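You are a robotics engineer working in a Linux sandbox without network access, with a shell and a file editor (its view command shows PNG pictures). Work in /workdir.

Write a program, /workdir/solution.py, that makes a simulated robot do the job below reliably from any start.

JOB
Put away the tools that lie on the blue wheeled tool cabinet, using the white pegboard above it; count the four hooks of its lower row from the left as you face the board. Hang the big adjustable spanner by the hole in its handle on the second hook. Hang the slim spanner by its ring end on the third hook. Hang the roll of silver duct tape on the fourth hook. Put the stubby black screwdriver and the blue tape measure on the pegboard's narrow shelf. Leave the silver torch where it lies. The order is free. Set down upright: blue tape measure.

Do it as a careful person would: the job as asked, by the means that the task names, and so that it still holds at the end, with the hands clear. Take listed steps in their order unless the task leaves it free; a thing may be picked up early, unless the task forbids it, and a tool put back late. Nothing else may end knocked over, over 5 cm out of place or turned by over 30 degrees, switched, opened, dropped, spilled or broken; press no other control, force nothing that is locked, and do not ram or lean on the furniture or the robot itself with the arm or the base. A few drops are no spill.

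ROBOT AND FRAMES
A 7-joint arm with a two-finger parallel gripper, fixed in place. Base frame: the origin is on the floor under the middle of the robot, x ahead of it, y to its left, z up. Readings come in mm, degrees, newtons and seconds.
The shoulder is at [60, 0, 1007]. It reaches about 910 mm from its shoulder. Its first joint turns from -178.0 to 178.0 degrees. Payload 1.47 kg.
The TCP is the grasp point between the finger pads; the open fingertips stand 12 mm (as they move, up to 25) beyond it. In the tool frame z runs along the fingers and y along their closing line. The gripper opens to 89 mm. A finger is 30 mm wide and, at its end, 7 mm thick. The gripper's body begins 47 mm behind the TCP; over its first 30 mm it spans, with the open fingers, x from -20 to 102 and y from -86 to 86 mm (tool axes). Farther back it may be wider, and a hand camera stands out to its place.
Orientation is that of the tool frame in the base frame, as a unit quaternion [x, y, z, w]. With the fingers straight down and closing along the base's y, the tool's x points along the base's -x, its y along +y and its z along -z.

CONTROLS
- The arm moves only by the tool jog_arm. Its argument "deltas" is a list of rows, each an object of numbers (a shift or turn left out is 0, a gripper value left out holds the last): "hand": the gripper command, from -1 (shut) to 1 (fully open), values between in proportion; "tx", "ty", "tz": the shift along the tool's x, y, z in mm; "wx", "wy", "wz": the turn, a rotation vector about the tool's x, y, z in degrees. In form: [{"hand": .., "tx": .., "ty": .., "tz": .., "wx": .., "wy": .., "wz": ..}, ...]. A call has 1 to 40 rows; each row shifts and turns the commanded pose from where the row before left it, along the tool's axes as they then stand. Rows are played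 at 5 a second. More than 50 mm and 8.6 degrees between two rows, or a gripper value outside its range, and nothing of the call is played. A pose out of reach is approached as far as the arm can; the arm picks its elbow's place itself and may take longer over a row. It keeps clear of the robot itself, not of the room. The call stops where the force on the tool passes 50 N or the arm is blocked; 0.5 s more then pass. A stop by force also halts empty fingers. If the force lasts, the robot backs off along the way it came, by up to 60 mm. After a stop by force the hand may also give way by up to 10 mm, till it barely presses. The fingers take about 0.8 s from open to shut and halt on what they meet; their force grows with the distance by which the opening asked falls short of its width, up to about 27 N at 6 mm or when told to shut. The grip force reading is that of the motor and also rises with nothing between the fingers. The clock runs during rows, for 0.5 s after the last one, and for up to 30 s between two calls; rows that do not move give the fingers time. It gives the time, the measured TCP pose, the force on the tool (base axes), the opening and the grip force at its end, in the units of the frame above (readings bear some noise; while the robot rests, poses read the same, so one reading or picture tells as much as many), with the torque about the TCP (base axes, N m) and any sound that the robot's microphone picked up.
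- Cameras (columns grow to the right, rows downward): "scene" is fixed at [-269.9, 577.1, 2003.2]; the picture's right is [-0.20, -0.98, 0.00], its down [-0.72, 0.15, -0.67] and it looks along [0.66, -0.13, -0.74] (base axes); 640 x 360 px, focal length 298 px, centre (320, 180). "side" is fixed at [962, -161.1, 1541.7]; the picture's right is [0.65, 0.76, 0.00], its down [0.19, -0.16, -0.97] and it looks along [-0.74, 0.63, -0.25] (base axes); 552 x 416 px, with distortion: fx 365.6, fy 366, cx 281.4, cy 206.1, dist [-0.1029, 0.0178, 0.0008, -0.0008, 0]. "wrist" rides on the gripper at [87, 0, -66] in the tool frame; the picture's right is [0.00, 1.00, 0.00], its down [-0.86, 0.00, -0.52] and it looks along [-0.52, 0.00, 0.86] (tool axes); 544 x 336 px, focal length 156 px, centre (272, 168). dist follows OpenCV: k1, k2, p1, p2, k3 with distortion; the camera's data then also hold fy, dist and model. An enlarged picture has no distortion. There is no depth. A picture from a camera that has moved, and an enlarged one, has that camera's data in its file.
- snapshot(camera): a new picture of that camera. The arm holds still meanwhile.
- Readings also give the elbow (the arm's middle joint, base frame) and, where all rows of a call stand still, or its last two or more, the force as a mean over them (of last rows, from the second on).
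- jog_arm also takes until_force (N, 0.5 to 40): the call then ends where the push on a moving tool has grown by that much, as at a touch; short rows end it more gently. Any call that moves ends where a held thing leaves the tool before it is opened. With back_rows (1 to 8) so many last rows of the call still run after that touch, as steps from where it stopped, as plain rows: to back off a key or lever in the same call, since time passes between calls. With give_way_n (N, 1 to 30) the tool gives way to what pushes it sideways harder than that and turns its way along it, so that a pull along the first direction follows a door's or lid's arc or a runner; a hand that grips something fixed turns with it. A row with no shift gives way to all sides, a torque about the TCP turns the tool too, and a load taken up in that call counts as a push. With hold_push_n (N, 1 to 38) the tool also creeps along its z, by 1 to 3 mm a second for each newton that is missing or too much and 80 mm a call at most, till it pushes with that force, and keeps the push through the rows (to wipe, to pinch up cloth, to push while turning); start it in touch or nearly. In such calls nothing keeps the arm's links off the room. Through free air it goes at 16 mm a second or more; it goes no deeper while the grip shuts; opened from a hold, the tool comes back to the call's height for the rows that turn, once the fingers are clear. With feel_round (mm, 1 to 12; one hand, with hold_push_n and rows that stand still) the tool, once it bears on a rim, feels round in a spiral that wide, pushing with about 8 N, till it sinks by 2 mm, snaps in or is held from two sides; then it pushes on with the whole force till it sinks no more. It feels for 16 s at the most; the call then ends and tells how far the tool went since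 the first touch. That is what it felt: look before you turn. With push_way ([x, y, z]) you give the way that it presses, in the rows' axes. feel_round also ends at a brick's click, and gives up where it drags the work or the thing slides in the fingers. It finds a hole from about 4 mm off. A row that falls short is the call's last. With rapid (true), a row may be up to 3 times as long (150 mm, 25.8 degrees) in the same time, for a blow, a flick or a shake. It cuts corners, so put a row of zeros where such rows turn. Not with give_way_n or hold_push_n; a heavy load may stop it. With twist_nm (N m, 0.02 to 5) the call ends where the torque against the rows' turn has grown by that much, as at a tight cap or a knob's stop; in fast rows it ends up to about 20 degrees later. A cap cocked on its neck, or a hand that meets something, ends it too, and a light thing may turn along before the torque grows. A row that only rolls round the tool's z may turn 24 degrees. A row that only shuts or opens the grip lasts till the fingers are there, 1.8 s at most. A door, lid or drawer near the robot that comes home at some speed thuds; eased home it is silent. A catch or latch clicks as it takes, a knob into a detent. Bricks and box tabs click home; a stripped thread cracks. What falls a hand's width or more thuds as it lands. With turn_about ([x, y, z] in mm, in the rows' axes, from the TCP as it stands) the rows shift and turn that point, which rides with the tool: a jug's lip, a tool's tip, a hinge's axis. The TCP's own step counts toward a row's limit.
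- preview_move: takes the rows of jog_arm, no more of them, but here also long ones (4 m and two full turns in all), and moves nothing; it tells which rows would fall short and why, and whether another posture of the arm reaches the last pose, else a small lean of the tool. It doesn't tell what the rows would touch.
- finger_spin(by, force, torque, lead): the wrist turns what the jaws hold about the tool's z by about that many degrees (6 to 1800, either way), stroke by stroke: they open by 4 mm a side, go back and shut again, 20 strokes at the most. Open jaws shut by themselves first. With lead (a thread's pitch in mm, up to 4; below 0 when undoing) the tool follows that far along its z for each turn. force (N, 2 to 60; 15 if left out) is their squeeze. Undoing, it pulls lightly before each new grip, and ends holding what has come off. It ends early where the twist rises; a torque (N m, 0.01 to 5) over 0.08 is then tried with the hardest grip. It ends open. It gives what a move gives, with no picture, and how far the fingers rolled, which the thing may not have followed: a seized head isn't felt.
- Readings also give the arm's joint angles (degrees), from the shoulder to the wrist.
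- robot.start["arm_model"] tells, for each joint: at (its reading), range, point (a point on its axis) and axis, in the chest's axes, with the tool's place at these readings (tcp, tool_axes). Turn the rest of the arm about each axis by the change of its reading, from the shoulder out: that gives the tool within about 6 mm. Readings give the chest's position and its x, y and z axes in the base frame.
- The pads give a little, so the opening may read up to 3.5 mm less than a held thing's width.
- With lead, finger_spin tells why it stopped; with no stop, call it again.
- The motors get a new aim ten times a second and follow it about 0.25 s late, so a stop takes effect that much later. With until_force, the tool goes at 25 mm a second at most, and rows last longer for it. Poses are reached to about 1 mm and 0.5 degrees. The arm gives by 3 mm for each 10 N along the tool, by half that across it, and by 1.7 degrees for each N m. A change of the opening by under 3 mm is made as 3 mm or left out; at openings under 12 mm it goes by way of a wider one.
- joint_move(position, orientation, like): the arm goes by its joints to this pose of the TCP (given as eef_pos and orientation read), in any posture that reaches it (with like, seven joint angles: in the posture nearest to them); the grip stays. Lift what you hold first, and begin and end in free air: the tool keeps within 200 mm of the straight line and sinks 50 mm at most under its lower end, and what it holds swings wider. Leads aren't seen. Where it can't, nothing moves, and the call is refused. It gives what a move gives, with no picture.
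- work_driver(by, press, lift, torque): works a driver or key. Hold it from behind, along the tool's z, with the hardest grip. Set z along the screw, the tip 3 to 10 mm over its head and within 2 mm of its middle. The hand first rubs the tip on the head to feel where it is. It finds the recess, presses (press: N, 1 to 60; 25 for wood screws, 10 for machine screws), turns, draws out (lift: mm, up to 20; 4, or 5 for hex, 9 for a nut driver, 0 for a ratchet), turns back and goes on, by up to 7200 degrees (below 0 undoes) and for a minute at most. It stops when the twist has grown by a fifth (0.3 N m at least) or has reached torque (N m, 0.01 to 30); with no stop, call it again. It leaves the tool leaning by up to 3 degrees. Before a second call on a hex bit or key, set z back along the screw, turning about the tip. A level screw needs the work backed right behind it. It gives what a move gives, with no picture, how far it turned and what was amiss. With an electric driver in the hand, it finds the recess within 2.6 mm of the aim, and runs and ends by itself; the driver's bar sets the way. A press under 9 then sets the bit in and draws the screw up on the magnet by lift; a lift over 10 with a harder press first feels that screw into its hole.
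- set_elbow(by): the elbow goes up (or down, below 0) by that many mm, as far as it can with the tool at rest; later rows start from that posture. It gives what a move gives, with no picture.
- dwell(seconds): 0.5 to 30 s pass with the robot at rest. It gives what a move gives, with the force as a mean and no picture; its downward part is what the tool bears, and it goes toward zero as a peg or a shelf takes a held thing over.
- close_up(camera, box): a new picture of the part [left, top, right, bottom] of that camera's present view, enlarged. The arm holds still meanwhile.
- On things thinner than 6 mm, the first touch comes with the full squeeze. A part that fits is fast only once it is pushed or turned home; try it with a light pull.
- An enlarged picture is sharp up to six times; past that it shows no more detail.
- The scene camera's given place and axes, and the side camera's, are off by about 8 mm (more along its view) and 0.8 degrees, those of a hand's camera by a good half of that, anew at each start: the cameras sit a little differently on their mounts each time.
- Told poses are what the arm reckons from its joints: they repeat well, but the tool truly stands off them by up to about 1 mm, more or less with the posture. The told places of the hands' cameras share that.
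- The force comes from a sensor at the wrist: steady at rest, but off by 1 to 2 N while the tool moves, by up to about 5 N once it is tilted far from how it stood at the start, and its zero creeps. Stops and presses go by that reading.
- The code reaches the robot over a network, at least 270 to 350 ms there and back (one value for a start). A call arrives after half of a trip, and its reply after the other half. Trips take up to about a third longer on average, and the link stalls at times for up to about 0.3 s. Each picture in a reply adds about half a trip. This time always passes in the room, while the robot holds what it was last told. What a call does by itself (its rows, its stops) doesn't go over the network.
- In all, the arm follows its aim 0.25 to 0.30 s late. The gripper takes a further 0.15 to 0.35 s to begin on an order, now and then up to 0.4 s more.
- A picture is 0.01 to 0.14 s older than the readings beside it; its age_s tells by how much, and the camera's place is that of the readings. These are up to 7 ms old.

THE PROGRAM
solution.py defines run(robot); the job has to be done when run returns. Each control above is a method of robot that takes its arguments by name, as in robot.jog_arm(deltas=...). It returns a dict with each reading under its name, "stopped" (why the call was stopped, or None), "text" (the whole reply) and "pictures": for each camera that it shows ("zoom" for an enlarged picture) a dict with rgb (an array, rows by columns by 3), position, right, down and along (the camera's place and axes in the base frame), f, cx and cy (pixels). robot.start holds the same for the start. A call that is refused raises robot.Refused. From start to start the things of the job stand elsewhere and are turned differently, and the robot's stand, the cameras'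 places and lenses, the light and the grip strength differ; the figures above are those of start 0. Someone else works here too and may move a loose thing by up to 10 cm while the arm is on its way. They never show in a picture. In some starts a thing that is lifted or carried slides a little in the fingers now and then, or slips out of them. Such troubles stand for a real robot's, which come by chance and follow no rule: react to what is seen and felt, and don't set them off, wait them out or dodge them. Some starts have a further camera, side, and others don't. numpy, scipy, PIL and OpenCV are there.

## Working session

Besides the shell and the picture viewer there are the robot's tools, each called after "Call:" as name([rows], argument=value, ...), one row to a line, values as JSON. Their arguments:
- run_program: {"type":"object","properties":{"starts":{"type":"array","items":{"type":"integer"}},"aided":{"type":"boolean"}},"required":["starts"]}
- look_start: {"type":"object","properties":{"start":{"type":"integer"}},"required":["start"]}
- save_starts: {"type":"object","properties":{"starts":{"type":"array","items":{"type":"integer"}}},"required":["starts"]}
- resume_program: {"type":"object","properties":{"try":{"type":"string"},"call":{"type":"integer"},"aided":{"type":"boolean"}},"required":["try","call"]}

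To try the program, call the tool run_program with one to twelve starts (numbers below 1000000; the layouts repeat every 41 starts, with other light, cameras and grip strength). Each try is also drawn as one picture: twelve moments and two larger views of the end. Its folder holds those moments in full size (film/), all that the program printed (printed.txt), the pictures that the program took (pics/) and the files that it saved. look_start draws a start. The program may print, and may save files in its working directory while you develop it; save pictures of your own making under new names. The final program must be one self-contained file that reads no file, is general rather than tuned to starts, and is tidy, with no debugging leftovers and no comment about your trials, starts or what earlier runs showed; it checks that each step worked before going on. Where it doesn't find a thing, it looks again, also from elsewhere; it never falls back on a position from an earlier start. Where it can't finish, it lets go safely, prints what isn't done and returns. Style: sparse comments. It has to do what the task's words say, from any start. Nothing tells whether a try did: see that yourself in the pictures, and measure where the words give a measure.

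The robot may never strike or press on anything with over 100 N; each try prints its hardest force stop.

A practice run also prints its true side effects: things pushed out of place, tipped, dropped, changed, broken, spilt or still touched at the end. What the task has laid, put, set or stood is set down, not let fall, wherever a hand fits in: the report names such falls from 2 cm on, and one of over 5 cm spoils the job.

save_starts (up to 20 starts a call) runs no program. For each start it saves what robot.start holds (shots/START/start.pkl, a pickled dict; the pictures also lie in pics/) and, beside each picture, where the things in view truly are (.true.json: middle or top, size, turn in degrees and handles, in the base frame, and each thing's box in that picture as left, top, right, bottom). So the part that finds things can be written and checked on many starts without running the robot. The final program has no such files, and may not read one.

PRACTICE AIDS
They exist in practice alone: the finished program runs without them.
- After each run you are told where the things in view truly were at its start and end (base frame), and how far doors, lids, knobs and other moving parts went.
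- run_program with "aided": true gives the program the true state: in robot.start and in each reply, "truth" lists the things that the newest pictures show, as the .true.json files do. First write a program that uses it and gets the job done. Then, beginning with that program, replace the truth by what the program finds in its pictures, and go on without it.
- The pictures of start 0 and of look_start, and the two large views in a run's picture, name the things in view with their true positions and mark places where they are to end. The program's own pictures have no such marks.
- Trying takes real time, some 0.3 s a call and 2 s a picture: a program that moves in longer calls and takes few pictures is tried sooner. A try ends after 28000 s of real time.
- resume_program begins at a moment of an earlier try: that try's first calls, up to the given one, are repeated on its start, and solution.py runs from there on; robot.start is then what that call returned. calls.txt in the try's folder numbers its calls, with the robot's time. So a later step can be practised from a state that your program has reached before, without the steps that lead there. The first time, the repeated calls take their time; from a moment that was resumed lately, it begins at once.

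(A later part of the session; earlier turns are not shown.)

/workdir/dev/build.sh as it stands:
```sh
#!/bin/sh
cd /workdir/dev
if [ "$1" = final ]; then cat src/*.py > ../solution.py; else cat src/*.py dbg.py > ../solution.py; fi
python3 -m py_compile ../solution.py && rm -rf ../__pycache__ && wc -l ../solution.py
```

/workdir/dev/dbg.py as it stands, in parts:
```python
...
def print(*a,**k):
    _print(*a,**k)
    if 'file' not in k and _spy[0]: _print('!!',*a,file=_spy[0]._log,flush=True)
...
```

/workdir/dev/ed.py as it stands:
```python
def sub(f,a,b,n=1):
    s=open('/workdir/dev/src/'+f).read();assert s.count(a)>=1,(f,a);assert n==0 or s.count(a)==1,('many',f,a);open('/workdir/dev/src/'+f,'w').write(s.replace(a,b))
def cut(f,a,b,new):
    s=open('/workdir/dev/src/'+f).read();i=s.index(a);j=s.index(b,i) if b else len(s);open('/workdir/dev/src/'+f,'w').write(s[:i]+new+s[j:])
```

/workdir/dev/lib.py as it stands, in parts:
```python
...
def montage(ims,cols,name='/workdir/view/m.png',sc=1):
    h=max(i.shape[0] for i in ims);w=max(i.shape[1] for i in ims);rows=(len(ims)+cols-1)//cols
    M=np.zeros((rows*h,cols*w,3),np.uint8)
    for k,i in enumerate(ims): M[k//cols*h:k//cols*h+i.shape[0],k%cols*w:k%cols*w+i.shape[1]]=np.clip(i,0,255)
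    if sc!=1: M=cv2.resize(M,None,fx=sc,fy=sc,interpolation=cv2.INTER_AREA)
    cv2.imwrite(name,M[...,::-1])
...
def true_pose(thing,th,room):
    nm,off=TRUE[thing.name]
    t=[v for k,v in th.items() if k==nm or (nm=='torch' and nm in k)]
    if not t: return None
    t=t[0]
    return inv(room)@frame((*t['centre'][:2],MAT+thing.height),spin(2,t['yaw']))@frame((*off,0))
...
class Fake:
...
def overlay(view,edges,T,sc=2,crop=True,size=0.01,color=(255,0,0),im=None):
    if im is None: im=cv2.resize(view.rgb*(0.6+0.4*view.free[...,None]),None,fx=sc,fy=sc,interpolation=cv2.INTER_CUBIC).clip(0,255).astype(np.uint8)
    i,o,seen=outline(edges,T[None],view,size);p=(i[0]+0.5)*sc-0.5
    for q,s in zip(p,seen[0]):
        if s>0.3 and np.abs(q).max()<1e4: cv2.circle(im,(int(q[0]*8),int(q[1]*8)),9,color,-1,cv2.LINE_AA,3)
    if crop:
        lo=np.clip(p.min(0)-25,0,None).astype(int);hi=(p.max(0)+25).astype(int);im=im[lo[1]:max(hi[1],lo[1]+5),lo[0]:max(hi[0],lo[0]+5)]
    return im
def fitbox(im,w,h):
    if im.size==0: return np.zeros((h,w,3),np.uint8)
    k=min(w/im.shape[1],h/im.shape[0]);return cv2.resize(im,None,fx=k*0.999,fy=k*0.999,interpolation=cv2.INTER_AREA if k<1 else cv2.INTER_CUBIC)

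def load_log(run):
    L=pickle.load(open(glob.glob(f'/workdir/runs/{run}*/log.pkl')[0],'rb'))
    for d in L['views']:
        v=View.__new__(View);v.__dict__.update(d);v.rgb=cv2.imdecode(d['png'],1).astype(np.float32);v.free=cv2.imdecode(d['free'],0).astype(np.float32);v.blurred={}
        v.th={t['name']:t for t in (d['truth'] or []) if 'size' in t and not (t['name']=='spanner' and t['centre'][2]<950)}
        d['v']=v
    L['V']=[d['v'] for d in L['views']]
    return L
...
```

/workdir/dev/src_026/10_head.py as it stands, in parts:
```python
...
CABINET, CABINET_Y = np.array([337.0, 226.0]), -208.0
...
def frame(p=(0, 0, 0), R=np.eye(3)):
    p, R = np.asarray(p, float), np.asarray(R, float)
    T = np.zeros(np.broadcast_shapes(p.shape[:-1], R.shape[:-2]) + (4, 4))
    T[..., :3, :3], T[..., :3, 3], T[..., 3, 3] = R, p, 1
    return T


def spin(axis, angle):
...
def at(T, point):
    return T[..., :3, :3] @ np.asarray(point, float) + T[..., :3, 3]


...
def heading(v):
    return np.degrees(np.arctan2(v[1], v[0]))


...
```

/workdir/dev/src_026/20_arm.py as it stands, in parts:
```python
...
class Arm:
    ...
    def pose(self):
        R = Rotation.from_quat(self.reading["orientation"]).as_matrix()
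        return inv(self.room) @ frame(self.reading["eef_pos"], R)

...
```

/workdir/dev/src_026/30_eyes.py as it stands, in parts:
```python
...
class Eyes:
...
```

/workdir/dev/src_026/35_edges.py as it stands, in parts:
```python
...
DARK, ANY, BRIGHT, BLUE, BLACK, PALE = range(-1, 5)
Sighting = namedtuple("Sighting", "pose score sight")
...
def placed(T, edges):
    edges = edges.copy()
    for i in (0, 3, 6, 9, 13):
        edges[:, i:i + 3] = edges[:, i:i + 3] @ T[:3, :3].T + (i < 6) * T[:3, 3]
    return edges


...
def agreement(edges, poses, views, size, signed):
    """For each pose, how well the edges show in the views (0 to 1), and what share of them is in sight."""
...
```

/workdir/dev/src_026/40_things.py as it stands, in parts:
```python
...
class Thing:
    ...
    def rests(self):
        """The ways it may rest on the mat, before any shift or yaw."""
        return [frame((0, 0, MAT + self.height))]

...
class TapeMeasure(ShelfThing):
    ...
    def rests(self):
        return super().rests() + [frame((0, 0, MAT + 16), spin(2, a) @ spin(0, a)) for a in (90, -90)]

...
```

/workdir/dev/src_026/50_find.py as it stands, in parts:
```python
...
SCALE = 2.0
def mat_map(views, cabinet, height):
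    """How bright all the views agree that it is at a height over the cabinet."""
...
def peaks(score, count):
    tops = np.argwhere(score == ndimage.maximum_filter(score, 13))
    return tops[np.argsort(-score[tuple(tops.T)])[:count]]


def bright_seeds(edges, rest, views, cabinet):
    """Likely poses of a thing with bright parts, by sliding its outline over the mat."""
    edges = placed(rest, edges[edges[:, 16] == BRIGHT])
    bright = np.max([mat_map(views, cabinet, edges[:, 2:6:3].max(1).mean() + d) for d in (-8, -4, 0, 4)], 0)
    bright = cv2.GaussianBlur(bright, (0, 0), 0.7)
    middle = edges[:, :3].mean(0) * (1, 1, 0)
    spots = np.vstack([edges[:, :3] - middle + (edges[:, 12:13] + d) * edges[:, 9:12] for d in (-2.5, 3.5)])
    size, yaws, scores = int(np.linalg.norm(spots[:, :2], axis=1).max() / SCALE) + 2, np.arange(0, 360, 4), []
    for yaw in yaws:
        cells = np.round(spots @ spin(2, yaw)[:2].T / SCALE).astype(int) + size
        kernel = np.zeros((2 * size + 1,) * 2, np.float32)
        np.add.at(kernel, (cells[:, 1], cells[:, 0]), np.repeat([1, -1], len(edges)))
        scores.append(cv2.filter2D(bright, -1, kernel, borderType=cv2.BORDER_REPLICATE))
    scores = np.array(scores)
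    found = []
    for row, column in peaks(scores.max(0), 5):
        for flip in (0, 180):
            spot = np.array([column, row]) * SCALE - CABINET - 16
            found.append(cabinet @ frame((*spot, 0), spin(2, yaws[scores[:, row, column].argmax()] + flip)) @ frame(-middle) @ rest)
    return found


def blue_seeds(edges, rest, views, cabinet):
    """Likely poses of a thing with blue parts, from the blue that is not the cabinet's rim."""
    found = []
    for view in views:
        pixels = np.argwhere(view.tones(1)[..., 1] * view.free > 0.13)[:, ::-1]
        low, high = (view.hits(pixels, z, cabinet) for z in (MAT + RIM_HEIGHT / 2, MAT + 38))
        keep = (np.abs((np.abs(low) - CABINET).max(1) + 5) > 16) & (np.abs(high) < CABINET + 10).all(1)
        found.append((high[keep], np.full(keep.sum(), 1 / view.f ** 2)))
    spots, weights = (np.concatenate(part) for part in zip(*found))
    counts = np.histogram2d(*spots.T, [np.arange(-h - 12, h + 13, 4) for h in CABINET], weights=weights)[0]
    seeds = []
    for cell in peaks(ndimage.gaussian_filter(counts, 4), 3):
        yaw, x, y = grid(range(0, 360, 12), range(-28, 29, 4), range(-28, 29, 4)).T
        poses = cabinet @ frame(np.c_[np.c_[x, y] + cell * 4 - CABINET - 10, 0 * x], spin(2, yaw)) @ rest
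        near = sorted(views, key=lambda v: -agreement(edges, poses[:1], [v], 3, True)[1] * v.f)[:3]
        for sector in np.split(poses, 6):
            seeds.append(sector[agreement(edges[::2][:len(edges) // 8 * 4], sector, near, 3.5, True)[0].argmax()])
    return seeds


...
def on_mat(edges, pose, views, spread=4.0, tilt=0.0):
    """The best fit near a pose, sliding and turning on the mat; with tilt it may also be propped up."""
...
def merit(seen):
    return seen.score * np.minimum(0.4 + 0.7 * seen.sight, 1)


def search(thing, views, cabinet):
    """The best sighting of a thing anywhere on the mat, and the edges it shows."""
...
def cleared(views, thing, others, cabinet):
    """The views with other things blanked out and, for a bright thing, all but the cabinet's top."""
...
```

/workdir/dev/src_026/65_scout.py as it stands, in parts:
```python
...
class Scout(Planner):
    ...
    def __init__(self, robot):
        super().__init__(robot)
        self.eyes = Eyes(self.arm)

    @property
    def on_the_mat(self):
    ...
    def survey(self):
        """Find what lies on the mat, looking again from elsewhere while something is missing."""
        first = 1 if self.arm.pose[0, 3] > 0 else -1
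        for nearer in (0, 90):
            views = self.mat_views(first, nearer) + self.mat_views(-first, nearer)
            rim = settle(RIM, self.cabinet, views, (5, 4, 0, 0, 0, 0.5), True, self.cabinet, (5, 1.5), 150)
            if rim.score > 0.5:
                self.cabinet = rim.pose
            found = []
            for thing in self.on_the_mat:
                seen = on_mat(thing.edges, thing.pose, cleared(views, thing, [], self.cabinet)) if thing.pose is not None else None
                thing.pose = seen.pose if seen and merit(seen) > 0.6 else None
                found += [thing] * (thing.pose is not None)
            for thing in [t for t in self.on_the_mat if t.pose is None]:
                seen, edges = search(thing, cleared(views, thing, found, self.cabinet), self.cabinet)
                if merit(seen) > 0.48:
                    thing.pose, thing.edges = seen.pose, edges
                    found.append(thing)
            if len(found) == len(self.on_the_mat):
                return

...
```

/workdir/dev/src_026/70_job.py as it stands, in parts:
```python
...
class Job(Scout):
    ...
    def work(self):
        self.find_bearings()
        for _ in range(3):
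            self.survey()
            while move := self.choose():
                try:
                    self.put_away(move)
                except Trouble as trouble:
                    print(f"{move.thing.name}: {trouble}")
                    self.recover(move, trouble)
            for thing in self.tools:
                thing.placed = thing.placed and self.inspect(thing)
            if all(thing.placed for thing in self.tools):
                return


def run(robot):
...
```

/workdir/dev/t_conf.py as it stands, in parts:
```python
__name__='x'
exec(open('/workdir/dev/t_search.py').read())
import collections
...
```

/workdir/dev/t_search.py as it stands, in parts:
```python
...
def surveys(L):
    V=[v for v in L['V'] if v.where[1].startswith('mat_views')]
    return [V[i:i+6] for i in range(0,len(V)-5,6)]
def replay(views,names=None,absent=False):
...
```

```bash
cd /workdir/dev; ./build.sh; cat t_plan.py; ls ../shots | wc -l; (timeout 560 python3 t_plan.py $(seq 0 2 39) > /tmp/plan_a.txt 2>&1 &); timeout 560 python3 t_plan.py $(seq 1 2 39) > /tmp/plan_b.txt 2>&1; sleep 5; cat /tmp/plan_a.txt /tmp/plan_b.txt | cut -c1-260
```

```text
1916 ../solution.py
exec(open('/workdir/dev/lib.py').read())
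for s in map(int,sys.argv[1:]):
    th=truth_of(s);J=Job(Fake(s));J.arm.room=true_room(th);J.hooks[:,2]=1422
    for t in J.things: t.pose=true_pose(t,th,J.arm.room)
    line=f'{s:2d} me {at(inv(J.arm.room),SHOULDER)[:2].round()} unknown {[t.name[:4] for t in J.things if t.pose is None]}';t0=time.time()
    while True:
        m=J.choose()
        if m is None: break
        _,t,p,kind=m;turning=kind!=HOME
        t.tries+=1;t.pose=p.goal[-1];t.placed=not turning
        line+=f''' | {"TURN " if turning else ""}{t.name[:4]} {p.cost:.0f}{"@%.0f,%.0f"%(t.pose[0,3],heading(t.pose[:,0])) if isinstance(t,ShelfThing) and not turning else ""}'''
    print(line,'LEFT',[t.name[:4] for t in J.tools if not t.placed and t.pose is not None],f'{time.time()-t0:.0f}s',flush=True)
40
 0 me [ 192. -783.] unknown ['torc'] | scre 322@-12,-53 | tape 331@205,-90 | duct 168 | adju 229 | TURN slim 193 | slim 190 LEFT [] 22s
 2 me [  92. -733.] unknown ['torc'] | scre 223@-20,-32 | TURN tape 215 | tape 316@-205,-50 | duct 177 | adju 187 | slim 247 LEFT [] 22s
 4 me [ 107. -733.] unknown ['torc'] | scre 284@-20,-32 | TURN tape 173 | tape 308@-205,-80 | duct 137 | adju 73 | slim 88 LEFT [] 18s
 6 me [  50. -816.] unknown ['torc'] | scre 399@12,127 | tape 330@-205,120 | duct 170 | adju 136 | TURN slim 168 | slim 172 LEFT [] 20s
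 8 me [ 142. -783.] unknown ['torc'] | scre 318@-16,-42 | tape 254@-205,-50 | TURN duct 331 | duct 130 | TURN adju 160 | adju 155 | slim 134 LEFT [] 27s
10 me [  50. -716.] unknown [] | scre 352@12,127 | TURN tape 450 | tape 293@-205,-60 | duct 144 | adju 139 | slim 135 LEFT [] 20s
12 me [  50. -816.] unknown ['torc'] | scre 421@12,127 | tape 243@-205,-70 | duct 175 | adju 136 | slim 173 LEFT [] 13s
14 me [ 150. -816.] unknown ['torc'] | TURN scre 278 | scre 357@12,127 | tape 435@205,90 | duct 180 | adju 134 | slim 157 LEFT [] 18s
16 me [ -42. -783.] unknown ['torc'] | scre 352@-23,127 | tape 173@-205,120 | duct 217 | adju 105 | slim 168 LEFT [] 17s
18 me [ 208. -733.] unknown ['torc'] | scre 235@-20,-32 | tape 271@-205,-50 | TURN duct 308 | duct 122 | adju 104 | slim 87 LEFT [] 11s
20 me [  42. -783.] unknown ['torc'] | scre 275@12,127 | tape 233@-205,110 | TURN duct 295 | duct 112 | adju 196 | slim 159 LEFT [] 23s
22 me [  -7. -733.] unknown ['torc'] | scre 234@23,53 | tape 161@-205,-90 | duct 100 | adju 84 | slim 173 LEFT [] 10s
24 me [ 142. -783.] unknown ['torc'] | scre 285@12,127 | tape 299@-205,-70 | adju 166 | slim 134 | TURN duct 347 | duct 143 LEFT [] 42s
26 me [ 150. -816.] unknown ['torc'] | scre 334@12,127 | TURN tape 182 | tape 293@205,-90 | duct 290 | adju 155 | TURN slim 215 | slim 158 LEFT [] 37s
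28 me [ 243. -783.] unknown ['torc'] | scre 329@-12,-53 | tape 326@205,-90 | duct 217 | adju 273 | slim 167 LEFT [] 10s
30 me [  42. -783.] unknown ['torc'] | scre 443@12,127 | tape 180@-205,-90 | duct 113 | adju 206 | slim 179 LEFT [] 15s
32 me [ 208. -733.] unknown ['torc'] | scre 266@-20,-32 | tape 202@-205,130 | duct 117 | adju 112 | slim 189 LEFT [] 8s
34 me [   7. -733.] unknown ['torc'] | scre 255@-23,127 | TURN tape 236 | tape 233@-205,-70 | duct 183 | adju 93 | slim 144 LEFT [] 11s
 1 me [ 192. -834.] unknown ['torc'] | scre 432@23,-53 | TURN tape 314 | tape 339@205,-90 | duct 242 | adju 157 | TURN slim 215 | slim 141 LEFT [] 21s
 3 me [ -92. -733.] unknown ['torc'] | scre 248@-225,-32 | TURN tape 254 | tape 193@-35,-90 | TURN duct 241 | duct 189 | adju 157 | slim 133 LEFT [] 37s
 5 me [ -92. -733.] unknown ['torc'] | scre 267@-225,-32 | duct 189 | adju 95 | TURN slim 145 | slim 130 | TURN tape 194 | TURN tape 159 | tape 219@0,-80 LEFT [] 32s
 7 me [ 150. -716.] unknown [] | scre 274@-20,-32 | tape 264@-205,120 | duct 101 | adju 178 | slim 116 LEFT [] 8s
 9 me [ 150. -716.] unknown [] | scre 277@-20,-32 | tape 183@-205,-50 | duct 231 | adju 137 | slim 118 LEFT [] 5s
11 me [   7. -733.] unknown ['torc'] | scre 245@-12,53 | TURN tape 210 | tape 215@-205,-60 | duct 108 | adju 38 | slim 147 LEFT [] 21s
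13 me [ 293. -733.] unknown ['torc'] | scre 399@-20,-32 | tape 366@205,100 | duct 187 | adju 292 | slim 166 LEFT [] 29s
15 me [ 150. -766.] unknown ['torc'] | scre 303@-16,-42 | tape 237@-205,130 | duct 162 | adju 89 | slim 137 LEFT [] 9s
17 me [ 142. -783.] unknown ['torc'] | scre 302@12,127 | tape 284@-205,130 | duct 163 | adju 158 | slim 130 LEFT [] 15s
19 me [ 107. -783.] unknown ['torc'] | scre 346@12,127 | tape 209@-205,-60 | duct 158 | adju 113 | slim 97 LEFT [] 14s
21 me [ 208. -733.] unknown ['torc'] | scre 304@-20,-32 | tape 254@-205,-50 | duct 121 | adju 255 | slim 81 LEFT [] 10s
23 me [ 142. -783.] unknown ['torc'] | scre 302@-16,-42 | tape 395@-205,-60 | duct 195 | adju 163 | slim 145 LEFT [] 19s
25 me [  50. -816.] unknown ['torc'] | TURN scre 244 | scre 417@12,127 | tape 247@-205,-80 | duct 288 | adju 121 | slim 271 LEFT [] 10s
27 me [ 150. -716.] unknown [] | scre 225@-20,-32 | TURN tape 282 | tape 348@-205,-50 | duct 86 | adju 157 | slim 253 LEFT [] 19s
29 me [ 150. -816.] unknown ['torc'] | scre 356@35,-90 | TURN tape 208 | tape 377@-35,-80 | duct 119 | adju 151 | slim 156 LEFT [] 30s
31 me [ 208. -733.] unknown ['torc'] | scre 270@12,127 | tape 254@-205,-50 | duct 242 | adju 103 | slim 89 LEFT [] 5s
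33 me [  92. -733.] unknown ['torc'] | scre 294@-20,-32 | tape 211@-205,120 | duct 120 | adju 153 | slim 289 LEFT [] 21s
35 me [ 100. -716.] unknown ['torc'] | scre 208@12,127 | TURN tape 203 | tape 281@-205,-60 | duct 187 | adju 130 | slim 123 LEFT [] 17s
37 me [ 107. -733.] unknown ['torc'] | scre 230@-20,-32 | tape 183@-205,-50 | duct 103 | adju 57 | slim 115 LEFT [] 9s
39 me [  92. -733.] unknown ['torc'] | scre 307@-20,-32 | tape 151@-205,130 | duct 104 | adju 157 | slim 181 LEFT [] 14s
```

```bash
cd /workdir/dev; ps aux | grep -c "t_plan"; tail -3 /tmp/plan_a.txt | cut -c1-200; diff -r src src_026 && echo same; cat t_search.py; cat lib.py
```

```text
1
34 me [   7. -733.] unknown ['torc'] | scre 255@-23,127 | TURN tape 236 | tape 233@-205,-70 | duct 183 | adju 93 | slim 144 LEFT [] 11s
36 me [ 142. -783.] unknown ['torc'] | scre 342@-16,-42 | tape 280@-205,120 | duct 219 | adju 186 | slim 130 LEFT [] 8s
38 me [  92. -733.] unknown ['torc'] | scre 263@-20,-32 | tape 232@-205,-50 | duct 271 | adju 194 | slim 221 LEFT [] 8s
same
# usage: t_search.py RUN [ids of first views]; replays the searches of surveys, other things at their true/known places
exec(open('/workdir/dev/lib.py').read())
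def surveys(L):
    V=[v for v in L['V'] if v.where[1].startswith('mat_views')]
    return [V[i:i+6] for i in range(0,len(V)-5,6)]
def replay(views,names=None,absent=False):
    v=views[-1];J=Job(Fake(0));out=[]
    rim=settle(RIM,v.cabinet,views,(5,4,0,0,0,0.5),True,v.cabinet,(5,1.5),150);cab=rim.pose
    found=[]
    for t in J.things:
        cs=[c for u in views if (c:=true_centre(u,t.name)) is not None];c=cs[-1] if cs else None
        here=c is not None and c[2]<1100
        if not here and not absent: continue
        t0=time.time();seen,edges=search(t,cleared(views,t,found,cab),cab)
        if merit(seen)>0.48 and here: t.pose,t.edges=seen.pose,edges;found.append(t)
        tr=[u.th[TRUE[t.name][0]] for u in views if TRUE[t.name][0] in u.th]
        err=np.linalg.norm(at(seen.pose,(-TRUE[t.name][1][0],0,0))[:2]-c[:2]) if here else -1
        dy=((heading(seen.pose[:,0])+heading(v.room[:,0])-tr[-1]['yaw']+180)%360-180)*(not t.symmetric) if here else 0
        out.append(f"{t.name[:4]}{'' if here else '(absent)'} {merit(seen):.2f}/{seen.sight:.1f} e{err:.0f} y{dy:.0f} t{np.degrees(np.arcsin(seen.pose[2,0])):.0f} {time.time()-t0:.0f}s")
    return out
if __name__=='__main__':
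    run=sys.argv[1];L=load_log(run+'/../'+run) if '_' in run else None
    S=surveys(L);print([s[0].id for s in S])
    for s in S:
        if len(sys.argv)==2 or str(s[0].id) in sys.argv[2:]: print(s[0].id,' | '.join(replay(s,absent=True)),flush=True)
import glob,pickle,json,os,sys,time
exec(''.join(open(f).read() for f in sorted(glob.glob('/workdir/dev/src/*.py'))))
np.set_printoptions(precision=2,suppress=True,linewidth=170)
def truth_of(s):
    th={}
    for f in glob.glob(f'/workdir/shots/{s%41}/pics/*.true.json'):
        for t in json.load(open(f))['things']:
            if 'size' in t: th[t['name']]=t
    return th
def true_room(th):
    sh=th['pegboard shelf'];R=spin(2,sh['yaw']);o=np.array(sh['top'])*[1,1,0]
    if R[:,1]@o<0:R=spin(2,sh['yaw']+180)
    return frame(o+R[:,1]*48.7,R)
def load_view(d):
    v=View.__new__(View);v.__dict__.update(d);v.rgb=v.rgb.astype(np.float32);v.free=v.free.astype(np.float32);v.blurred={};v.free[max(int(v.centre[1]+BODY_SLOPE*v.f),0):]=0;return v
def montage(ims,cols,name='/workdir/view/m.png',sc=1):
    h=max(i.shape[0] for i in ims);w=max(i.shape[1] for i in ims);rows=(len(ims)+cols-1)//cols
    M=np.zeros((rows*h,cols*w,3),np.uint8)
    for k,i in enumerate(ims): M[k//cols*h:k//cols*h+i.shape[0],k%cols*w:k%cols*w+i.shape[1]]=np.clip(i,0,255)
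    if sc!=1: M=cv2.resize(M,None,fx=sc,fy=sc,interpolation=cv2.INTER_AREA)
    cv2.imwrite(name,M[...,::-1])
def datasets():
    for f in sorted(glob.glob('/workdir/runs/*/data.pkl')):
        s=int(f.split('start')[1].split('/')[0]);d=pickle.load(open(f,'rb'))
        for k in ('cal','hooks','survey','close'): d[k]=[load_view(v) for v in d.get(k,[])]
        yield s,d
TRUE={'adjustable spanner':('adjustable spanner',(-91.5,1.3)),'slim spanner':('spanner',(-77,-1)),'duct tape':('duct tape',(0,0)),'screwdriver':('stubby screwdriver',(-26,0)),'tape measure':('tape measure',(0,0)),'torch':('torch',(0,0))}
def true_pose(thing,th,room):
    nm,off=TRUE[thing.name]
    t=[v for k,v in th.items() if k==nm or (nm=='torch' and nm in k)]
    if not t: return None
    t=t[0]
    return inv(room)@frame((*t['centre'][:2],MAT+thing.height),spin(2,t['yaw']))@frame((*off,0))
def truth_of(s):
    th={}
    for f in glob.glob(f'/workdir/shots/{s%41}/pics/*.true.json'):
        for t in json.load(open(f))['things']:
            if 'size' in t and not (t['name']=='spanner' and t['centre'][2]<950): th[t['name']]=t
    return th
class Fake:
    def __init__(s,n): s.start=pickle.load(open(f'/workdir/shots/{n}/start.pkl','rb'))

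def overlay(view,edges,T,sc=2,crop=True,size=0.01,color=(255,0,0),im=None):
    if im is None: im=cv2.resize(view.rgb*(0.6+0.4*view.free[...,None]),None,fx=sc,fy=sc,interpolation=cv2.INTER_CUBIC).clip(0,255).astype(np.uint8)
    i,o,seen=outline(edges,T[None],view,size);p=(i[0]+0.5)*sc-0.5
    for q,s in zip(p,seen[0]):
        if s>0.3 and np.abs(q).max()<1e4: cv2.circle(im,(int(q[0]*8),int(q[1]*8)),9,color,-1,cv2.LINE_AA,3)
    if crop:
        lo=np.clip(p.min(0)-25,0,None).astype(int);hi=(p.max(0)+25).astype(int);im=im[lo[1]:max(hi[1],lo[1]+5),lo[0]:max(hi[0],lo[0]+5)]
    return im
def fitbox(im,w,h):
    if im.size==0: return np.zeros((h,w,3),np.uint8)
    k=min(w/im.shape[1],h/im.shape[0]);return cv2.resize(im,None,fx=k*0.999,fy=k*0.999,interpolation=cv2.INTER_AREA if k<1 else cv2.INTER_CUBIC)

def load_log(run):
    L=pickle.load(open(glob.glob(f'/workdir/runs/{run}*/log.pkl')[0],'rb'))
    for d in L['views']:
        v=View.__new__(View);v.__dict__.update(d);v.rgb=cv2.imdecode(d['png'],1).astype(np.float32);v.free=cv2.imdecode(d['free'],0).astype(np.float32);v.blurred={}
        v.th={t['name']:t for t in (d['truth'] or []) if 'size' in t and not (t['name']=='spanner' and t['centre'][2]<950)}
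        d['v']=v
    L['V']=[d['v'] for d in L['views']]
    return L
def true_centre(v,name):
    t=v.th.get(TRUE[name][0]);return None if t is None else at(inv(v.room),t['centre'])
```

```bash
cd /workdir/dev; timeout 200 python3 t_plan.py 36 38 | cut -c1-260
```

```text
36 me [ 142. -783.] unknown ['torc'] | scre 342@-16,-42 | tape 280@-205,120 | duct 219 | adju 186 | slim 130 LEFT [] 12s
38 me [  92. -733.] unknown ['torc'] | scre 263@-20,-32 | tape 232@-205,-50 | duct 271 | adju 194 | slim 221 LEFT [] 12s
```

```bash
cd /workdir/dev; cat > t_abs2.py <<'EOF'
exec(open('/workdir/dev/t_search.py').read().split("if __name__")[0])
for run in sys.argv[1:]:
    L=load_log(run+'/../'+run);S=surveys(L)
    pick=[S[0]]+([S[-1]] if len(S)>1 else [])
    for s in pick: print(run,s[0].id,' | '.join(x for x in replay(s,absent=True)),flush=True)
EOF
(timeout 560 python3 t_abs2.py 023_start1 023_start10 023_start18 023_start24 023_start29 023_start33 021_start31 021_start32 > /tmp/a.txt 2>&1 &); timeout 560 python3 t_abs2.py 023_start34 023_start35 023_start36 023_start37 023_start38 023_start39 021_start33 021_start34 > /tmp/b.txt 2>&1; sleep 3; cat /tmp/a.txt /tmp/b.txt | sed -E 's/ t-?[0-9]+ [0-9]+s//g; s/ e-1 y0//g' | cut -c1-220
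```

```text
023_start1 6 adju 0.86/1.0 e1 y-0 | slim 0.87/1.0 e2 y-0 | duct 0.78/0.9 e1 y-0 | torc 0.77/1.0 e3 y-1 | tape 0.64/1.0 e2 y2 | scre 0.82/1.0 e3 y-2
023_start10 6 adju 0.79/1.0 e1 y0 | slim 0.87/1.0 e2 y-0 | duct 0.79/1.0 e2 y0 | torc 0.77/1.0 e4 y-1 | tape 0.69/0.9 e0 y0 | scre 0.79/1.0 e2 y3
023_start10 33 adju 0.84/1.0 e0 y-0 | slim 0.87/1.0 e1 y-1 | duct(absent) 0.11/1.0 | torc 0.76/1.0 e3 y-1 | tape(absent) 0.00/0.0 | scre(absent) 0.37/1.0
023_start18 6 adju 0.87/1.0 e2 y-0 | slim 0.93/1.0 e2 y0 | duct 0.77/0.7 e2 y-0 | torc(absent) 0.77/0.9 | tape 0.67/1.0 e1 y-0 | scre 0.75/1.0 e2 y-0
023_start18 33 adju 0.88/1.0 e2 y-0 | slim 0.91/1.0 e2 y0 | duct(absent) 0.12/0.4 | torc 0.77/0.9 e3 y-1 | tape(absent) 0.28/0.6 | scre(absent) 0.32/1.0
023_start24 6 adju 0.86/1.0 e3 y-0 | slim 0.93/1.0 e3 y-1 | duct 0.78/0.8 e3 y0 | torc 0.78/1.0 e2 y-1 | tape 0.70/1.0 e5 y-1 | scre 0.74/1.0 e3 y-0
023_start24 89 adju(absent) 0.48/0.8 | slim 0.88/1.0 e0 y0 | duct 0.78/0.9 e3 y0 | torc 0.81/1.0 e3 y-2 | tape(absent) 0.30/1.0 | scre(absent) 0.38/1.0
023_start29 6 adju 0.82/1.0 e2 y0 | slim 0.89/1.0 e3 y-0 | duct 0.76/1.0 e2 y-0 | torc(absent) 0.78/0.9 | tape 0.65/1.0 e2 y-1 | scre 0.77/1.0 e2 y1
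023_start33 6 adju 0.90/1.0 e1 y-0 | slim 0.90/0.8 e0 y0 | duct 0.86/1.0 e1 y-0 | torc 0.77/0.9 e1 y-1 | tape 0.64/1.0 e1 y1 | scre 0.73/1.0 e1 y-1
023_start33 84 adju(absent) 0.38/0.8 | slim(absent) 0.31/0.7 | duct(absent) 0.09/1.0 | torc(absent) 0.79/0.9 | tape 0.64/1.0 e1 y-0 | scre 0.65/0.9 e2 y3
021_start31 6 adju 0.87/1.0 e1 y-0 | slim 0.94/1.0 e1 y-0 | duct 0.82/1.0 e1 y0 | torc(absent) 0.75/0.9 | tape 0.70/1.0 e1 y-1 | scre 0.69/1.0 e2 y-2
021_start31 24 adju 0.88/1.0 e1 y-0 | slim 0.93/1.0 e2 y-0 | duct 0.84/0.9 e1 y0 | torc 0.76/0.9 e2 y-1 | tape(absent) 0.00/0.0 | scre(absent) 0.32/1.0
021_start32 6 adju 0.86/1.0 e3 y-0 | slim 0.88/1.0 e4 y-0 | duct 0.78/0.8 e2 y-0 | torc 0.78/1.0 e6 y-1 | tape 0.63/1.0 e3 y-0 | scre 0.76/1.0 e2 y4
023_start34 6 adju 0.89/1.0 e3 y-0 | slim 0.87/1.0 e3 y-1 | duct 0.76/0.9 e2 y0 | torc 0.81/1.0 e4 y-0 | tape 0.66/1.0 e2 y1 | scre 0.69/1.0 e1 y3
023_start34 144 adju(absent) 0.37/0.9 | slim(absent) 0.33/1.0 | duct(absent) 0.07/1.0 | torc 0.78/1.0 e3 y-0 | tape 0.62/1.0 e2 y-0 | scre(absent) 0.38/0.9
023_start35 6 adju 0.89/1.0 e3 y0 | slim 0.89/1.0 e3 y-0 | duct 0.77/1.0 e2 y-0 | torc 0.72/1.0 e5 y-0 | tape 0.69/1.0 e1 y-0 | scre 0.71/1.0 e2 y1
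023_start35 98 adju 0.61/0.5 e2 y1 | slim(absent) 0.29/0.4 | duct(absent) 0.10/1.0 | torc 0.79/1.0 e1 y-1 | tape(absent) 0.32/1.0 | scre(absent) 0.35/1.0
023_start36 6 adju 0.83/1.0 e1 y0 | slim 0.89/1.0 e1 y-0 | duct 0.76/1.0 e1 y-0 | torc 0.72/1.0 e3 y-1 | tape 0.60/1.0 e0 y-0 | scre 0.71/1.0 e1 y-0
023_start36 141 adju(absent) 0.35/0.9 | slim(absent) 0.36/1.0 | duct(absent) 0.09/1.0 | torc 0.75/1.0 e3 y-0 | tape 0.65/1.0 e1 y2 | scre(absent) 0.38/0.9
023_start37 6 adju 0.84/1.0 e0 y-1 | slim 0.89/1.0 e0 y-0 | duct 0.73/0.8 e1 y-0 | torc 0.77/1.0 e3 y-1 | tape 0.65/1.0 e1 y0 | scre 0.48/1.0 e8 y12
023_start38 6 adju 0.85/1.0 e3 y0 | slim 0.83/1.0 e1 y-0 | duct 0.75/1.0 e1 y0 | torc 0.79/1.0 e3 y-1 | tape 0.59/1.0 e1 y-0 | scre 0.69/1.0 e0 y-2
023_start38 46 adju(absent) 0.38/1.0 | slim 0.81/1.0 e2 y-0 | duct(absent) 0.14/0.6 | torc 0.79/1.0 e2 y-1 | tape(absent) 0.33/1.0 | scre(absent) 0.34/1.0
023_start39 6 adju 0.88/1.0 e1 y0 | slim 0.92/1.0 e2 y-0 | duct 0.85/1.0 e2 y-0 | torc 0.80/1.0 e4 y-1 | tape 0.70/1.0 e2 y0 | scre 0.75/1.0 e2 y1
023_start39 24 adju 0.89/1.0 e1 y0 | slim 0.92/1.0 e3 y-0 | duct 0.85/1.0 e2 y-0 | torc 0.79/1.0 e4 y-1 | tape(absent) 0.00/0.0 | scre(absent) 0.35/1.0
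021_start33 6 adju 0.90/1.0 e1 y-0 | slim 0.91/0.9 e1 y0 | duct 0.86/1.0 e0 y0 | torc 0.78/0.9 e1 y-1 | tape 0.66/1.0 e2 y-1 | scre 0.72/1.0 e0 y-0
021_start33 45 adju 0.87/1.0 e1 y-0 | slim 0.75/0.7 e1 y0 | duct(absent) 0.11/1.0 | torc 0.79/1.0 e1 y-1 | tape(absent) 0.34/0.6 | scre 0.64/1.0 e6 y8
021_start34 6 adju 0.88/1.0 e2 y-0 | slim 0.88/1.0 e2 y-1 | duct 0.77/0.9 e1 y0 | torc 0.77/1.0 e3 y-1 | tape 0.67/1.0 e1 y-1 | scre 0.80/1.0 e1 y2
021_start34 105 adju(absent) 0.38/1.0 | slim(absent) 0.31/1.0 | duct(absent) 0.14/0.6 | torc 0.79/1.0 e2 y-1 | tape(absent) 0.21/0.9 | scre(absent) 0.33/1.0
```

```bash
cd /workdir/dev; grep -E '^(!!|# (move|search))' ../runs/023_start37/spy.txt | cut -c1-170 | head -20; cat > /tmp/s37.py <<'EOF'
exec(open('/workdir/dev/t_search.py').read().split("if __name__")[0])
L=load_log('023_start37/../023_start37');S=surveys(L);views=S[0];J=Job(Fake(0));t=J.things[5]
T=true_pose(t,{k:v for u in views for k,v in u.th.items()},views[0].room)
print(T[:3,3],heading(T[:,0]))
ims=[]
for v in views:
    s,g=agreement(t.edges,T[None],[v],1.2,True)
    print(v.id,s,g)
    if g>0.3: ims.append(fitbox(overlay(v,t.edges,T,4),420,320))
montage(ims,3)
for k in range(4):
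    seen,_=search(t,cleared(views,t,[],views[0].cabinet),views[0].cabinet);print(merit(seen),seen.pose[:3,3],heading(seen.pose[:,0]))
EOF
python3 /tmp/s37.py
```

```text
# search adjustable spanner 0.84 [110.3, -369.3, 964.5] 144 [0.0, 0.0, 1.0]
# search slim spanner 0.89 [-118.5, -247.1, 964.0] -81 [0.0, 0.0, 1.0]
# search duct tape 0.73 [-269.5, -367.2, 984.0] 44 [0.0, 0.0, 1.0]
# search torch 0.77 [228.5, -103.7, 982.0] 89 [0.0, 0.0, 1.0]
# search tape measure 0.65 [-146.9, -182.1, 993.5] -36 [0.0, 0.0, 1.0]
# search screwdriver 0.48 [95.6, -200.8, 976.5] 7 [0.0, 0.0, 1.0]
# move screwdriver 263  grip z [0.77, 0.0, -0.64] w 35 62 goal [12.0, -65.0, 1244.0] 8s
# move tape measure 182  grip z [-0.87, 0.0, -0.5] w 30 60 goal [-205.0, -47.0, 1262.0] 8s
# move duct tape 117  grip z [0.0, 0.0, -1.0] w 22 48 goal [368.0, -56.0, 1388.0] 32s
# move adjustable spanner 59  grip z [-0.5, 0.0, -0.87] w 22.0 44.0 goal [-114.0, -65.0, 1421.0] 4s
# move slim spanner 122  grip z [-0.34, 0.0, -0.94] w 13.0 35.0 goal [114.0, -54.0, 1421.0] 8s
!! All five tools are put away.
[ 100.58 -189.37  976.5 ] -3.92609099138071
6 [0.25] [0.06]
7 [0.] [0.]
8 [0.36] [0.99]
9 [0.45] [0.99]
10 [0.38] [0.99]
11 [0.41] [0.99]
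0.3585150889553736 [-123.32 -359.41  976.5 ] -65.65206470597639
0.3599516725937117 [-123.29 -359.54  976.5 ] -65.3790154681071
0.35830534383985574 [-123.35 -359.44  976.5 ] -65.66730859140826
0.3586946422529071 [-123.32 -359.41  976.5 ] -65.64385916302538
```

View /workdir/view/m.png

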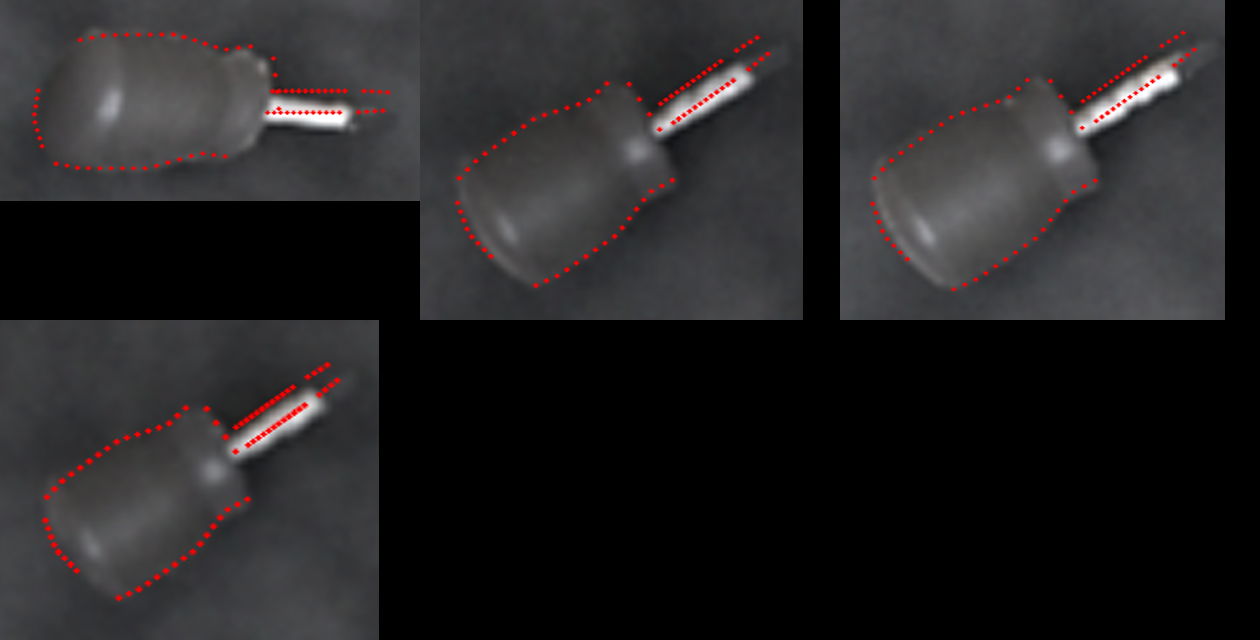

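```bash
cd /workdir/dev; cat > /tmp/s37b.py <<'EOF'
exec(open('/workdir/dev/t_search.py').read().split("if __name__")[0])
L=load_log('023_start37/../023_start37');S=surveys(L);views=S[0];J=Job(Fake(0));t=J.things[5]
T=true_pose(t,{k:v for u in views for k,v in u.th.items()},views[0].room)
v=L['V'][12]
for o in J.things: o.pose=v.things[o.name][0]
cv=cleared(views,t,J.things[:5],v.cabinet)
print('true',T[:3,3],heading(T[:,0]),'fit from truth',merit(s:=on_mat(t.edges,T,cv)),s.pose[:3,3],heading(s.pose[:,0]))
seeds=bright_seeds(t.edges,t.rests()[0],cv,v.cabinet)
for q in seeds:
    r=merit(Sighting(None,*agreement(t.edges,q[None],cv,3,True)))
    print(at(q,(45,0,0)).round(),round(heading(q[:,0])),r, [round(merit(on_mat(t.edges,q,cv,sp)),2) for sp in (4,8)])
print(at(s.pose,(45,0,0)))
EOF
python3 /tmp/s37b.py
```

```text
true [ 100.58 -189.37  976.5 ] -3.92609099138071 fit from truth 0.6708123474822145 [ 101.   -189.23  976.5 ] -7.749715089179794
[ 140. -194.  976.] 20 [0.44] [np.float64(0.53), np.float64(0.67)]
[ 140. -194.  976.] -160 [0.39] [np.float64(0.48), np.float64(0.48)]
[  42. -438.  976.] 176 [0.14] [np.float64(0.16), np.float64(0.22)]
[  42. -438.  976.] -4 [0.25] [np.float64(0.21), np.float64(0.21)]
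[-232. -438.  976.] 4 [0.11] [np.float64(0.08), np.float64(0.08)]
[-232. -438.  976.] -176 [0.19] [np.float64(0.13), np.float64(0.2)]
[ 316. -440.  976.] 4 [0.09] [np.float64(0.22), np.float64(0.21)]
[ 316. -440.  976.] -176 [0.14] [np.float64(0.14), np.float64(0.14)]
[-202. -438.  976.] 176 [0.15] [np.float64(0.14), np.float64(0.18)]
[-202. -438.  976.] -4 [0.13] [np.float64(0.12), np.float64(0.18)]
[ 145.59 -195.3   976.5 ]
```

```bash
cd /workdir/dev; python3 - <<'EOF'
exec(open('ed.py').read())
cut('50_find.py','def bright_seeds','def blue_seeds','''def bright_seeds(edges, rest, views, cabinet):
    """Likely poses of a thing with bright parts, by sliding their outline over the mat."""
    parts = placed(rest, edges[edges[:, 16] == BRIGHT])
    bright = np.max([mat_map(views, cabinet, parts[:, 2:6:3].max(1).mean() + d) for d in (-8, -4, 0, 4)], 0)
    bright = cv2.GaussianBlur(bright, (0, 0), 0.7)
    middle = parts[:, :3].mean(0) * (1, 1, 0)
    spots = np.vstack([parts[:, :3] - middle + (parts[:, 12:13] + d) * parts[:, 9:12] for d in (-2.5, 3.5)])
    size, yaws, scores = int(np.linalg.norm(spots[:, :2], axis=1).max() / SCALE) + 2, np.arange(0, 360, 4), []
    for yaw in yaws:
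        cells = np.round(spots @ spin(2, yaw)[:2].T / SCALE).astype(int) + size
        kernel = np.zeros((2 * size + 1,) * 2, np.float32)
        np.add.at(kernel, (cells[:, 1], cells[:, 0]), np.repeat([1, -1], len(parts)))
        scores.append(cv2.filter2D(bright, -1, kernel, borderType=cv2.BORDER_REPLICATE))
    scores, seeds = np.array(scores), []
    for (row, column), flip in product(peaks(scores.max(0), 5), (0, 180)):
        spot = np.array([column, row]) * SCALE - CABINET - 16
        yaw = yaws[scores[:, row, column].argmax()] + flip + np.arange(-32, 33, 4)
        poses = cabinet @ frame((*spot, 0), spin(2, yaw)) @ frame(-middle) @ rest
        seeds.append(poses[merit(Sighting(None, *agreement(edges, poses, views, 3, True))).argmax()])
    return seeds


''')
sub('65_scout.py','''        self.eyes = Eyes(self.arm)
''','''        self.eyes = Eyes(self.arm)
        self.least_merit = 0.48
''')
sub('65_scout.py','if merit(seen) > 0.48:','if merit(seen) > self.least_merit:')
sub('70_job.py','''            if all(thing.placed for thing in self.tools):
                return
''','''            if all(thing.placed for thing in self.tools):
                return
            self.least_merit -= 0.04
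''')
EOF
(timeout 560 python3 t_abs2.py 023_start1 023_start10 023_start18 023_start24 023_start29 023_start33 021_start31 021_start32 > /tmp/a.txt 2>&1 &); timeout 560 python3 t_abs2.py 023_start34 023_start35 023_start36 023_start37 023_start38 023_start39 021_start33 021_start34 > /tmp/b.txt 2>&1; sleep 3; cat /tmp/a.txt /tmp/b.txt | sed -E 's/ t-?[0-9]+ [0-9]+s//g; s/ e-1 y0//g; s/\/[01]\.[0-9]//g; s/\(absent\)/-/g' | cut -c4-220
```

```text
_start1 6 adju 0.86 e1 y-0 | slim 0.87 e2 y-0 | duct 0.78 e2 y-0 | torc 0.77 e3 y-1 | tape 0.64 e2 y2 | scre 0.82 e3 y-2
_start10 6 adju 0.79 e1 y0 | slim 0.88 e2 y-0 | duct 0.79 e2 y0 | torc 0.77 e4 y-1 | tape 0.69 e0 y0 | scre 0.79 e2 y3
_start10 33 adju 0.84 e0 y-0 | slim 0.87 e1 y-1 | duct- 0.11 | torc 0.76 e3 y-1 | tape- 0.19 | scre- 0.37
_start18 6 adju 0.87 e2 y-0 | slim 0.93 e2 y0 | duct 0.77 e1 y-0 | torc- 0.77 | tape 0.67 e1 y-1 | scre 0.75 e1 y-0
_start18 33 adju 0.88 e2 y-0 | slim 0.91 e2 y0 | duct- 0.08 | torc 0.77 e3 y-1 | tape- 0.28 | scre- 0.32
_start24 6 adju 0.86 e3 y-0 | slim 0.93 e3 y-1 | duct 0.78 e3 y-0 | torc 0.78 e2 y-1 | tape 0.70 e5 y-1 | scre 0.74 e3 y-0
_start24 89 adju- 0.48 | slim 0.88 e0 y0 | duct 0.78 e3 y0 | torc 0.82 e3 y-2 | tape- 0.35 | scre- 0.38
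_start29 6 adju 0.82 e2 y-0 | slim 0.89 e3 y-0 | duct 0.76 e2 y-0 | torc- 0.78 | tape 0.65 e2 y-1 | scre 0.77 e2 y1
_start33 6 adju 0.90 e1 y-0 | slim 0.90 e0 y0 | duct 0.86 e1 y-0 | torc 0.77 e1 y-1 | tape 0.64 e1 y1 | scre 0.73 e1 y-1
_start33 84 adju- 0.38 | slim- 0.31 | duct- 0.09 | torc- 0.79 | tape 0.64 e1 y-0 | scre 0.65 e2 y3
_start31 6 adju 0.87 e1 y-0 | slim 0.94 e1 y-0 | duct 0.82 e1 y0 | torc- 0.75 | tape 0.69 e1 y-0 | scre 0.69 e2 y-2
_start31 24 adju 0.88 e1 y-0 | slim 0.93 e2 y-0 | duct 0.84 e1 y0 | torc 0.76 e2 y-2 | tape- 0.00 | scre- 0.32
_start32 6 adju 0.86 e3 y-0 | slim 0.88 e4 y-1 | duct 0.77 e2 y-0 | torc 0.78 e6 y-1 | tape 0.63 e3 y-0 | scre 0.76 e2 y4
_start34 6 adju 0.89 e3 y-0 | slim 0.87 e3 y-1 | duct 0.76 e2 y0 | torc 0.81 e4 y-0 | tape 0.66 e2 y1 | scre 0.69 e1 y3
_start34 144 adju- 0.37 | slim- 0.33 | duct- 0.13 | torc 0.78 e3 y-1 | tape 0.62 e2 y-0 | scre- 0.38
_start35 6 adju 0.89 e3 y0 | slim 0.89 e3 y-0 | duct 0.77 e2 y-0 | torc 0.72 e6 y-0 | tape 0.69 e1 y-0 | scre 0.71 e2 y1
_start35 98 adju 0.62 e2 y1 | slim- 0.29 | duct- 0.10 | torc 0.79 e1 y-1 | tape- 0.33 | scre- 0.35
_start36 6 adju 0.83 e1 y-0 | slim 0.89 e1 y-0 | duct 0.77 e1 y0 | torc 0.72 e3 y-1 | tape 0.60 e0 y-0 | scre 0.71 e2 y0
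_start36 141 adju- 0.35 | slim- 0.36 | duct- 0.17 | torc 0.75 e3 y-0 | tape 0.65 e1 y2 | scre- 0.38
_start37 6 adju 0.84 e0 y-1 | slim 0.89 e0 y-0 | duct 0.73 e1 y-0 | torc 0.77 e3 y-1 | tape 0.65 e1 y0 | scre 0.67 e2 y-4
_start38 6 adju 0.85 e3 y0 | slim 0.83 e1 y-0 | duct 0.74 e1 y-0 | torc 0.79 e3 y-2 | tape 0.59 e1 y-0 | scre 0.69 e1 y-2
_start38 46 adju- 0.40 | slim 0.81 e2 y0 | duct- 0.14 | torc 0.79 e2 y-1 | tape- 0.33 | scre- 0.34
_start39 6 adju 0.88 e2 y0 | slim 0.92 e2 y-0 | duct 0.85 e2 y-0 | torc 0.80 e4 y-1 | tape 0.70 e2 y0 | scre 0.75 e2 y1
_start39 24 adju 0.89 e1 y0 | slim 0.92 e3 y-0 | duct 0.85 e2 y0 | torc 0.79 e4 y-1 | tape- 0.00 | scre- 0.35
_start33 6 adju 0.90 e1 y-0 | slim 0.91 e1 y0 | duct 0.86 e1 y-0 | torc 0.78 e1 y-1 | tape 0.66 e2 y-1 | scre 0.72 e0 y-0
_start33 45 adju 0.87 e1 y-0 | slim 0.75 e1 y0 | duct- 0.11 | torc 0.79 e1 y-1 | tape- 0.34 | scre 0.64 e6 y8
_start34 6 adju 0.88 e2 y-0 | slim 0.88 e2 y-1 | duct 0.77 e1 y-0 | torc 0.77 e3 y-1 | tape 0.67 e1 y-1 | scre 0.80 e1 y2
_start34 105 adju- 0.38 | slim- 0.31 | duct- 0.15 | torc 0.79 e2 y-1 | tape- 0.21 | scre- 0.33
```

```bash
cd /workdir/dev; ./build.sh final; python3 - <<'EOF'
import re,ast,collections
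s=open('/workdir/solution.py').read()
L=s.split('\n')
for n in (100,110,120,130,140): print(n,sum(len(l)>n for l in L))
t=ast.parse(s)
names=set()
for n in ast.walk(t):
    if isinstance(n,(ast.FunctionDef,ast.ClassDef)): names.add(n.name)
    if isinstance(n,ast.Name) and isinstance(n.ctx,ast.Store): names.add(n.id)
    if isinstance(n,ast.Attribute) and isinstance(n.ctx,ast.Store): names.add(n.attr)
    if isinstance(n,ast.arg): names.add(n.arg)
    if isinstance(n,ast.alias): names.add(n.asname or n.name)
c=collections.Counter(re.findall(r'[A-Za-z_]\w*',s))
print('once:',[n for n in names if c[n]==1])
# unused locals / args
for f in ast.walk(t):
    if isinstance(f,ast.FunctionDef):
        st={n.id for n in ast.walk(f) if isinstance(n,ast.Name) and isinstance(n.ctx,ast.Store)}|{a.arg for a in f.args.args}
        ld={n.id for n in ast.walk(f) if isinstance(n,ast.Name) and isinstance(n.ctx,ast.Load)}
        u=st-ld-{'_','self'}
        if u: print(f.name,u)
EOF
for f in src/*.py; do awk -v f=$f 'length>120{print f":"NR":"length}' $f; done | wc -l; python3 -c "import pyflakes" ; python3 -c "import black"; python3 --version
```

```text
1850 ../solution.py
100 180
110 92
120 44
130 13
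140 0
once: []
find_bearings {'attempt'}
44
Python 3.13.15Traceback (most recent call last):
  File "<string>", line 1, in <module>
    import pyflakes
ModuleNotFoundError: No module named 'pyflakes'
Traceback (most recent call last):
  File "<string>", line 1, in <module>
    import black
ModuleNotFoundError: No module named 'black'
```

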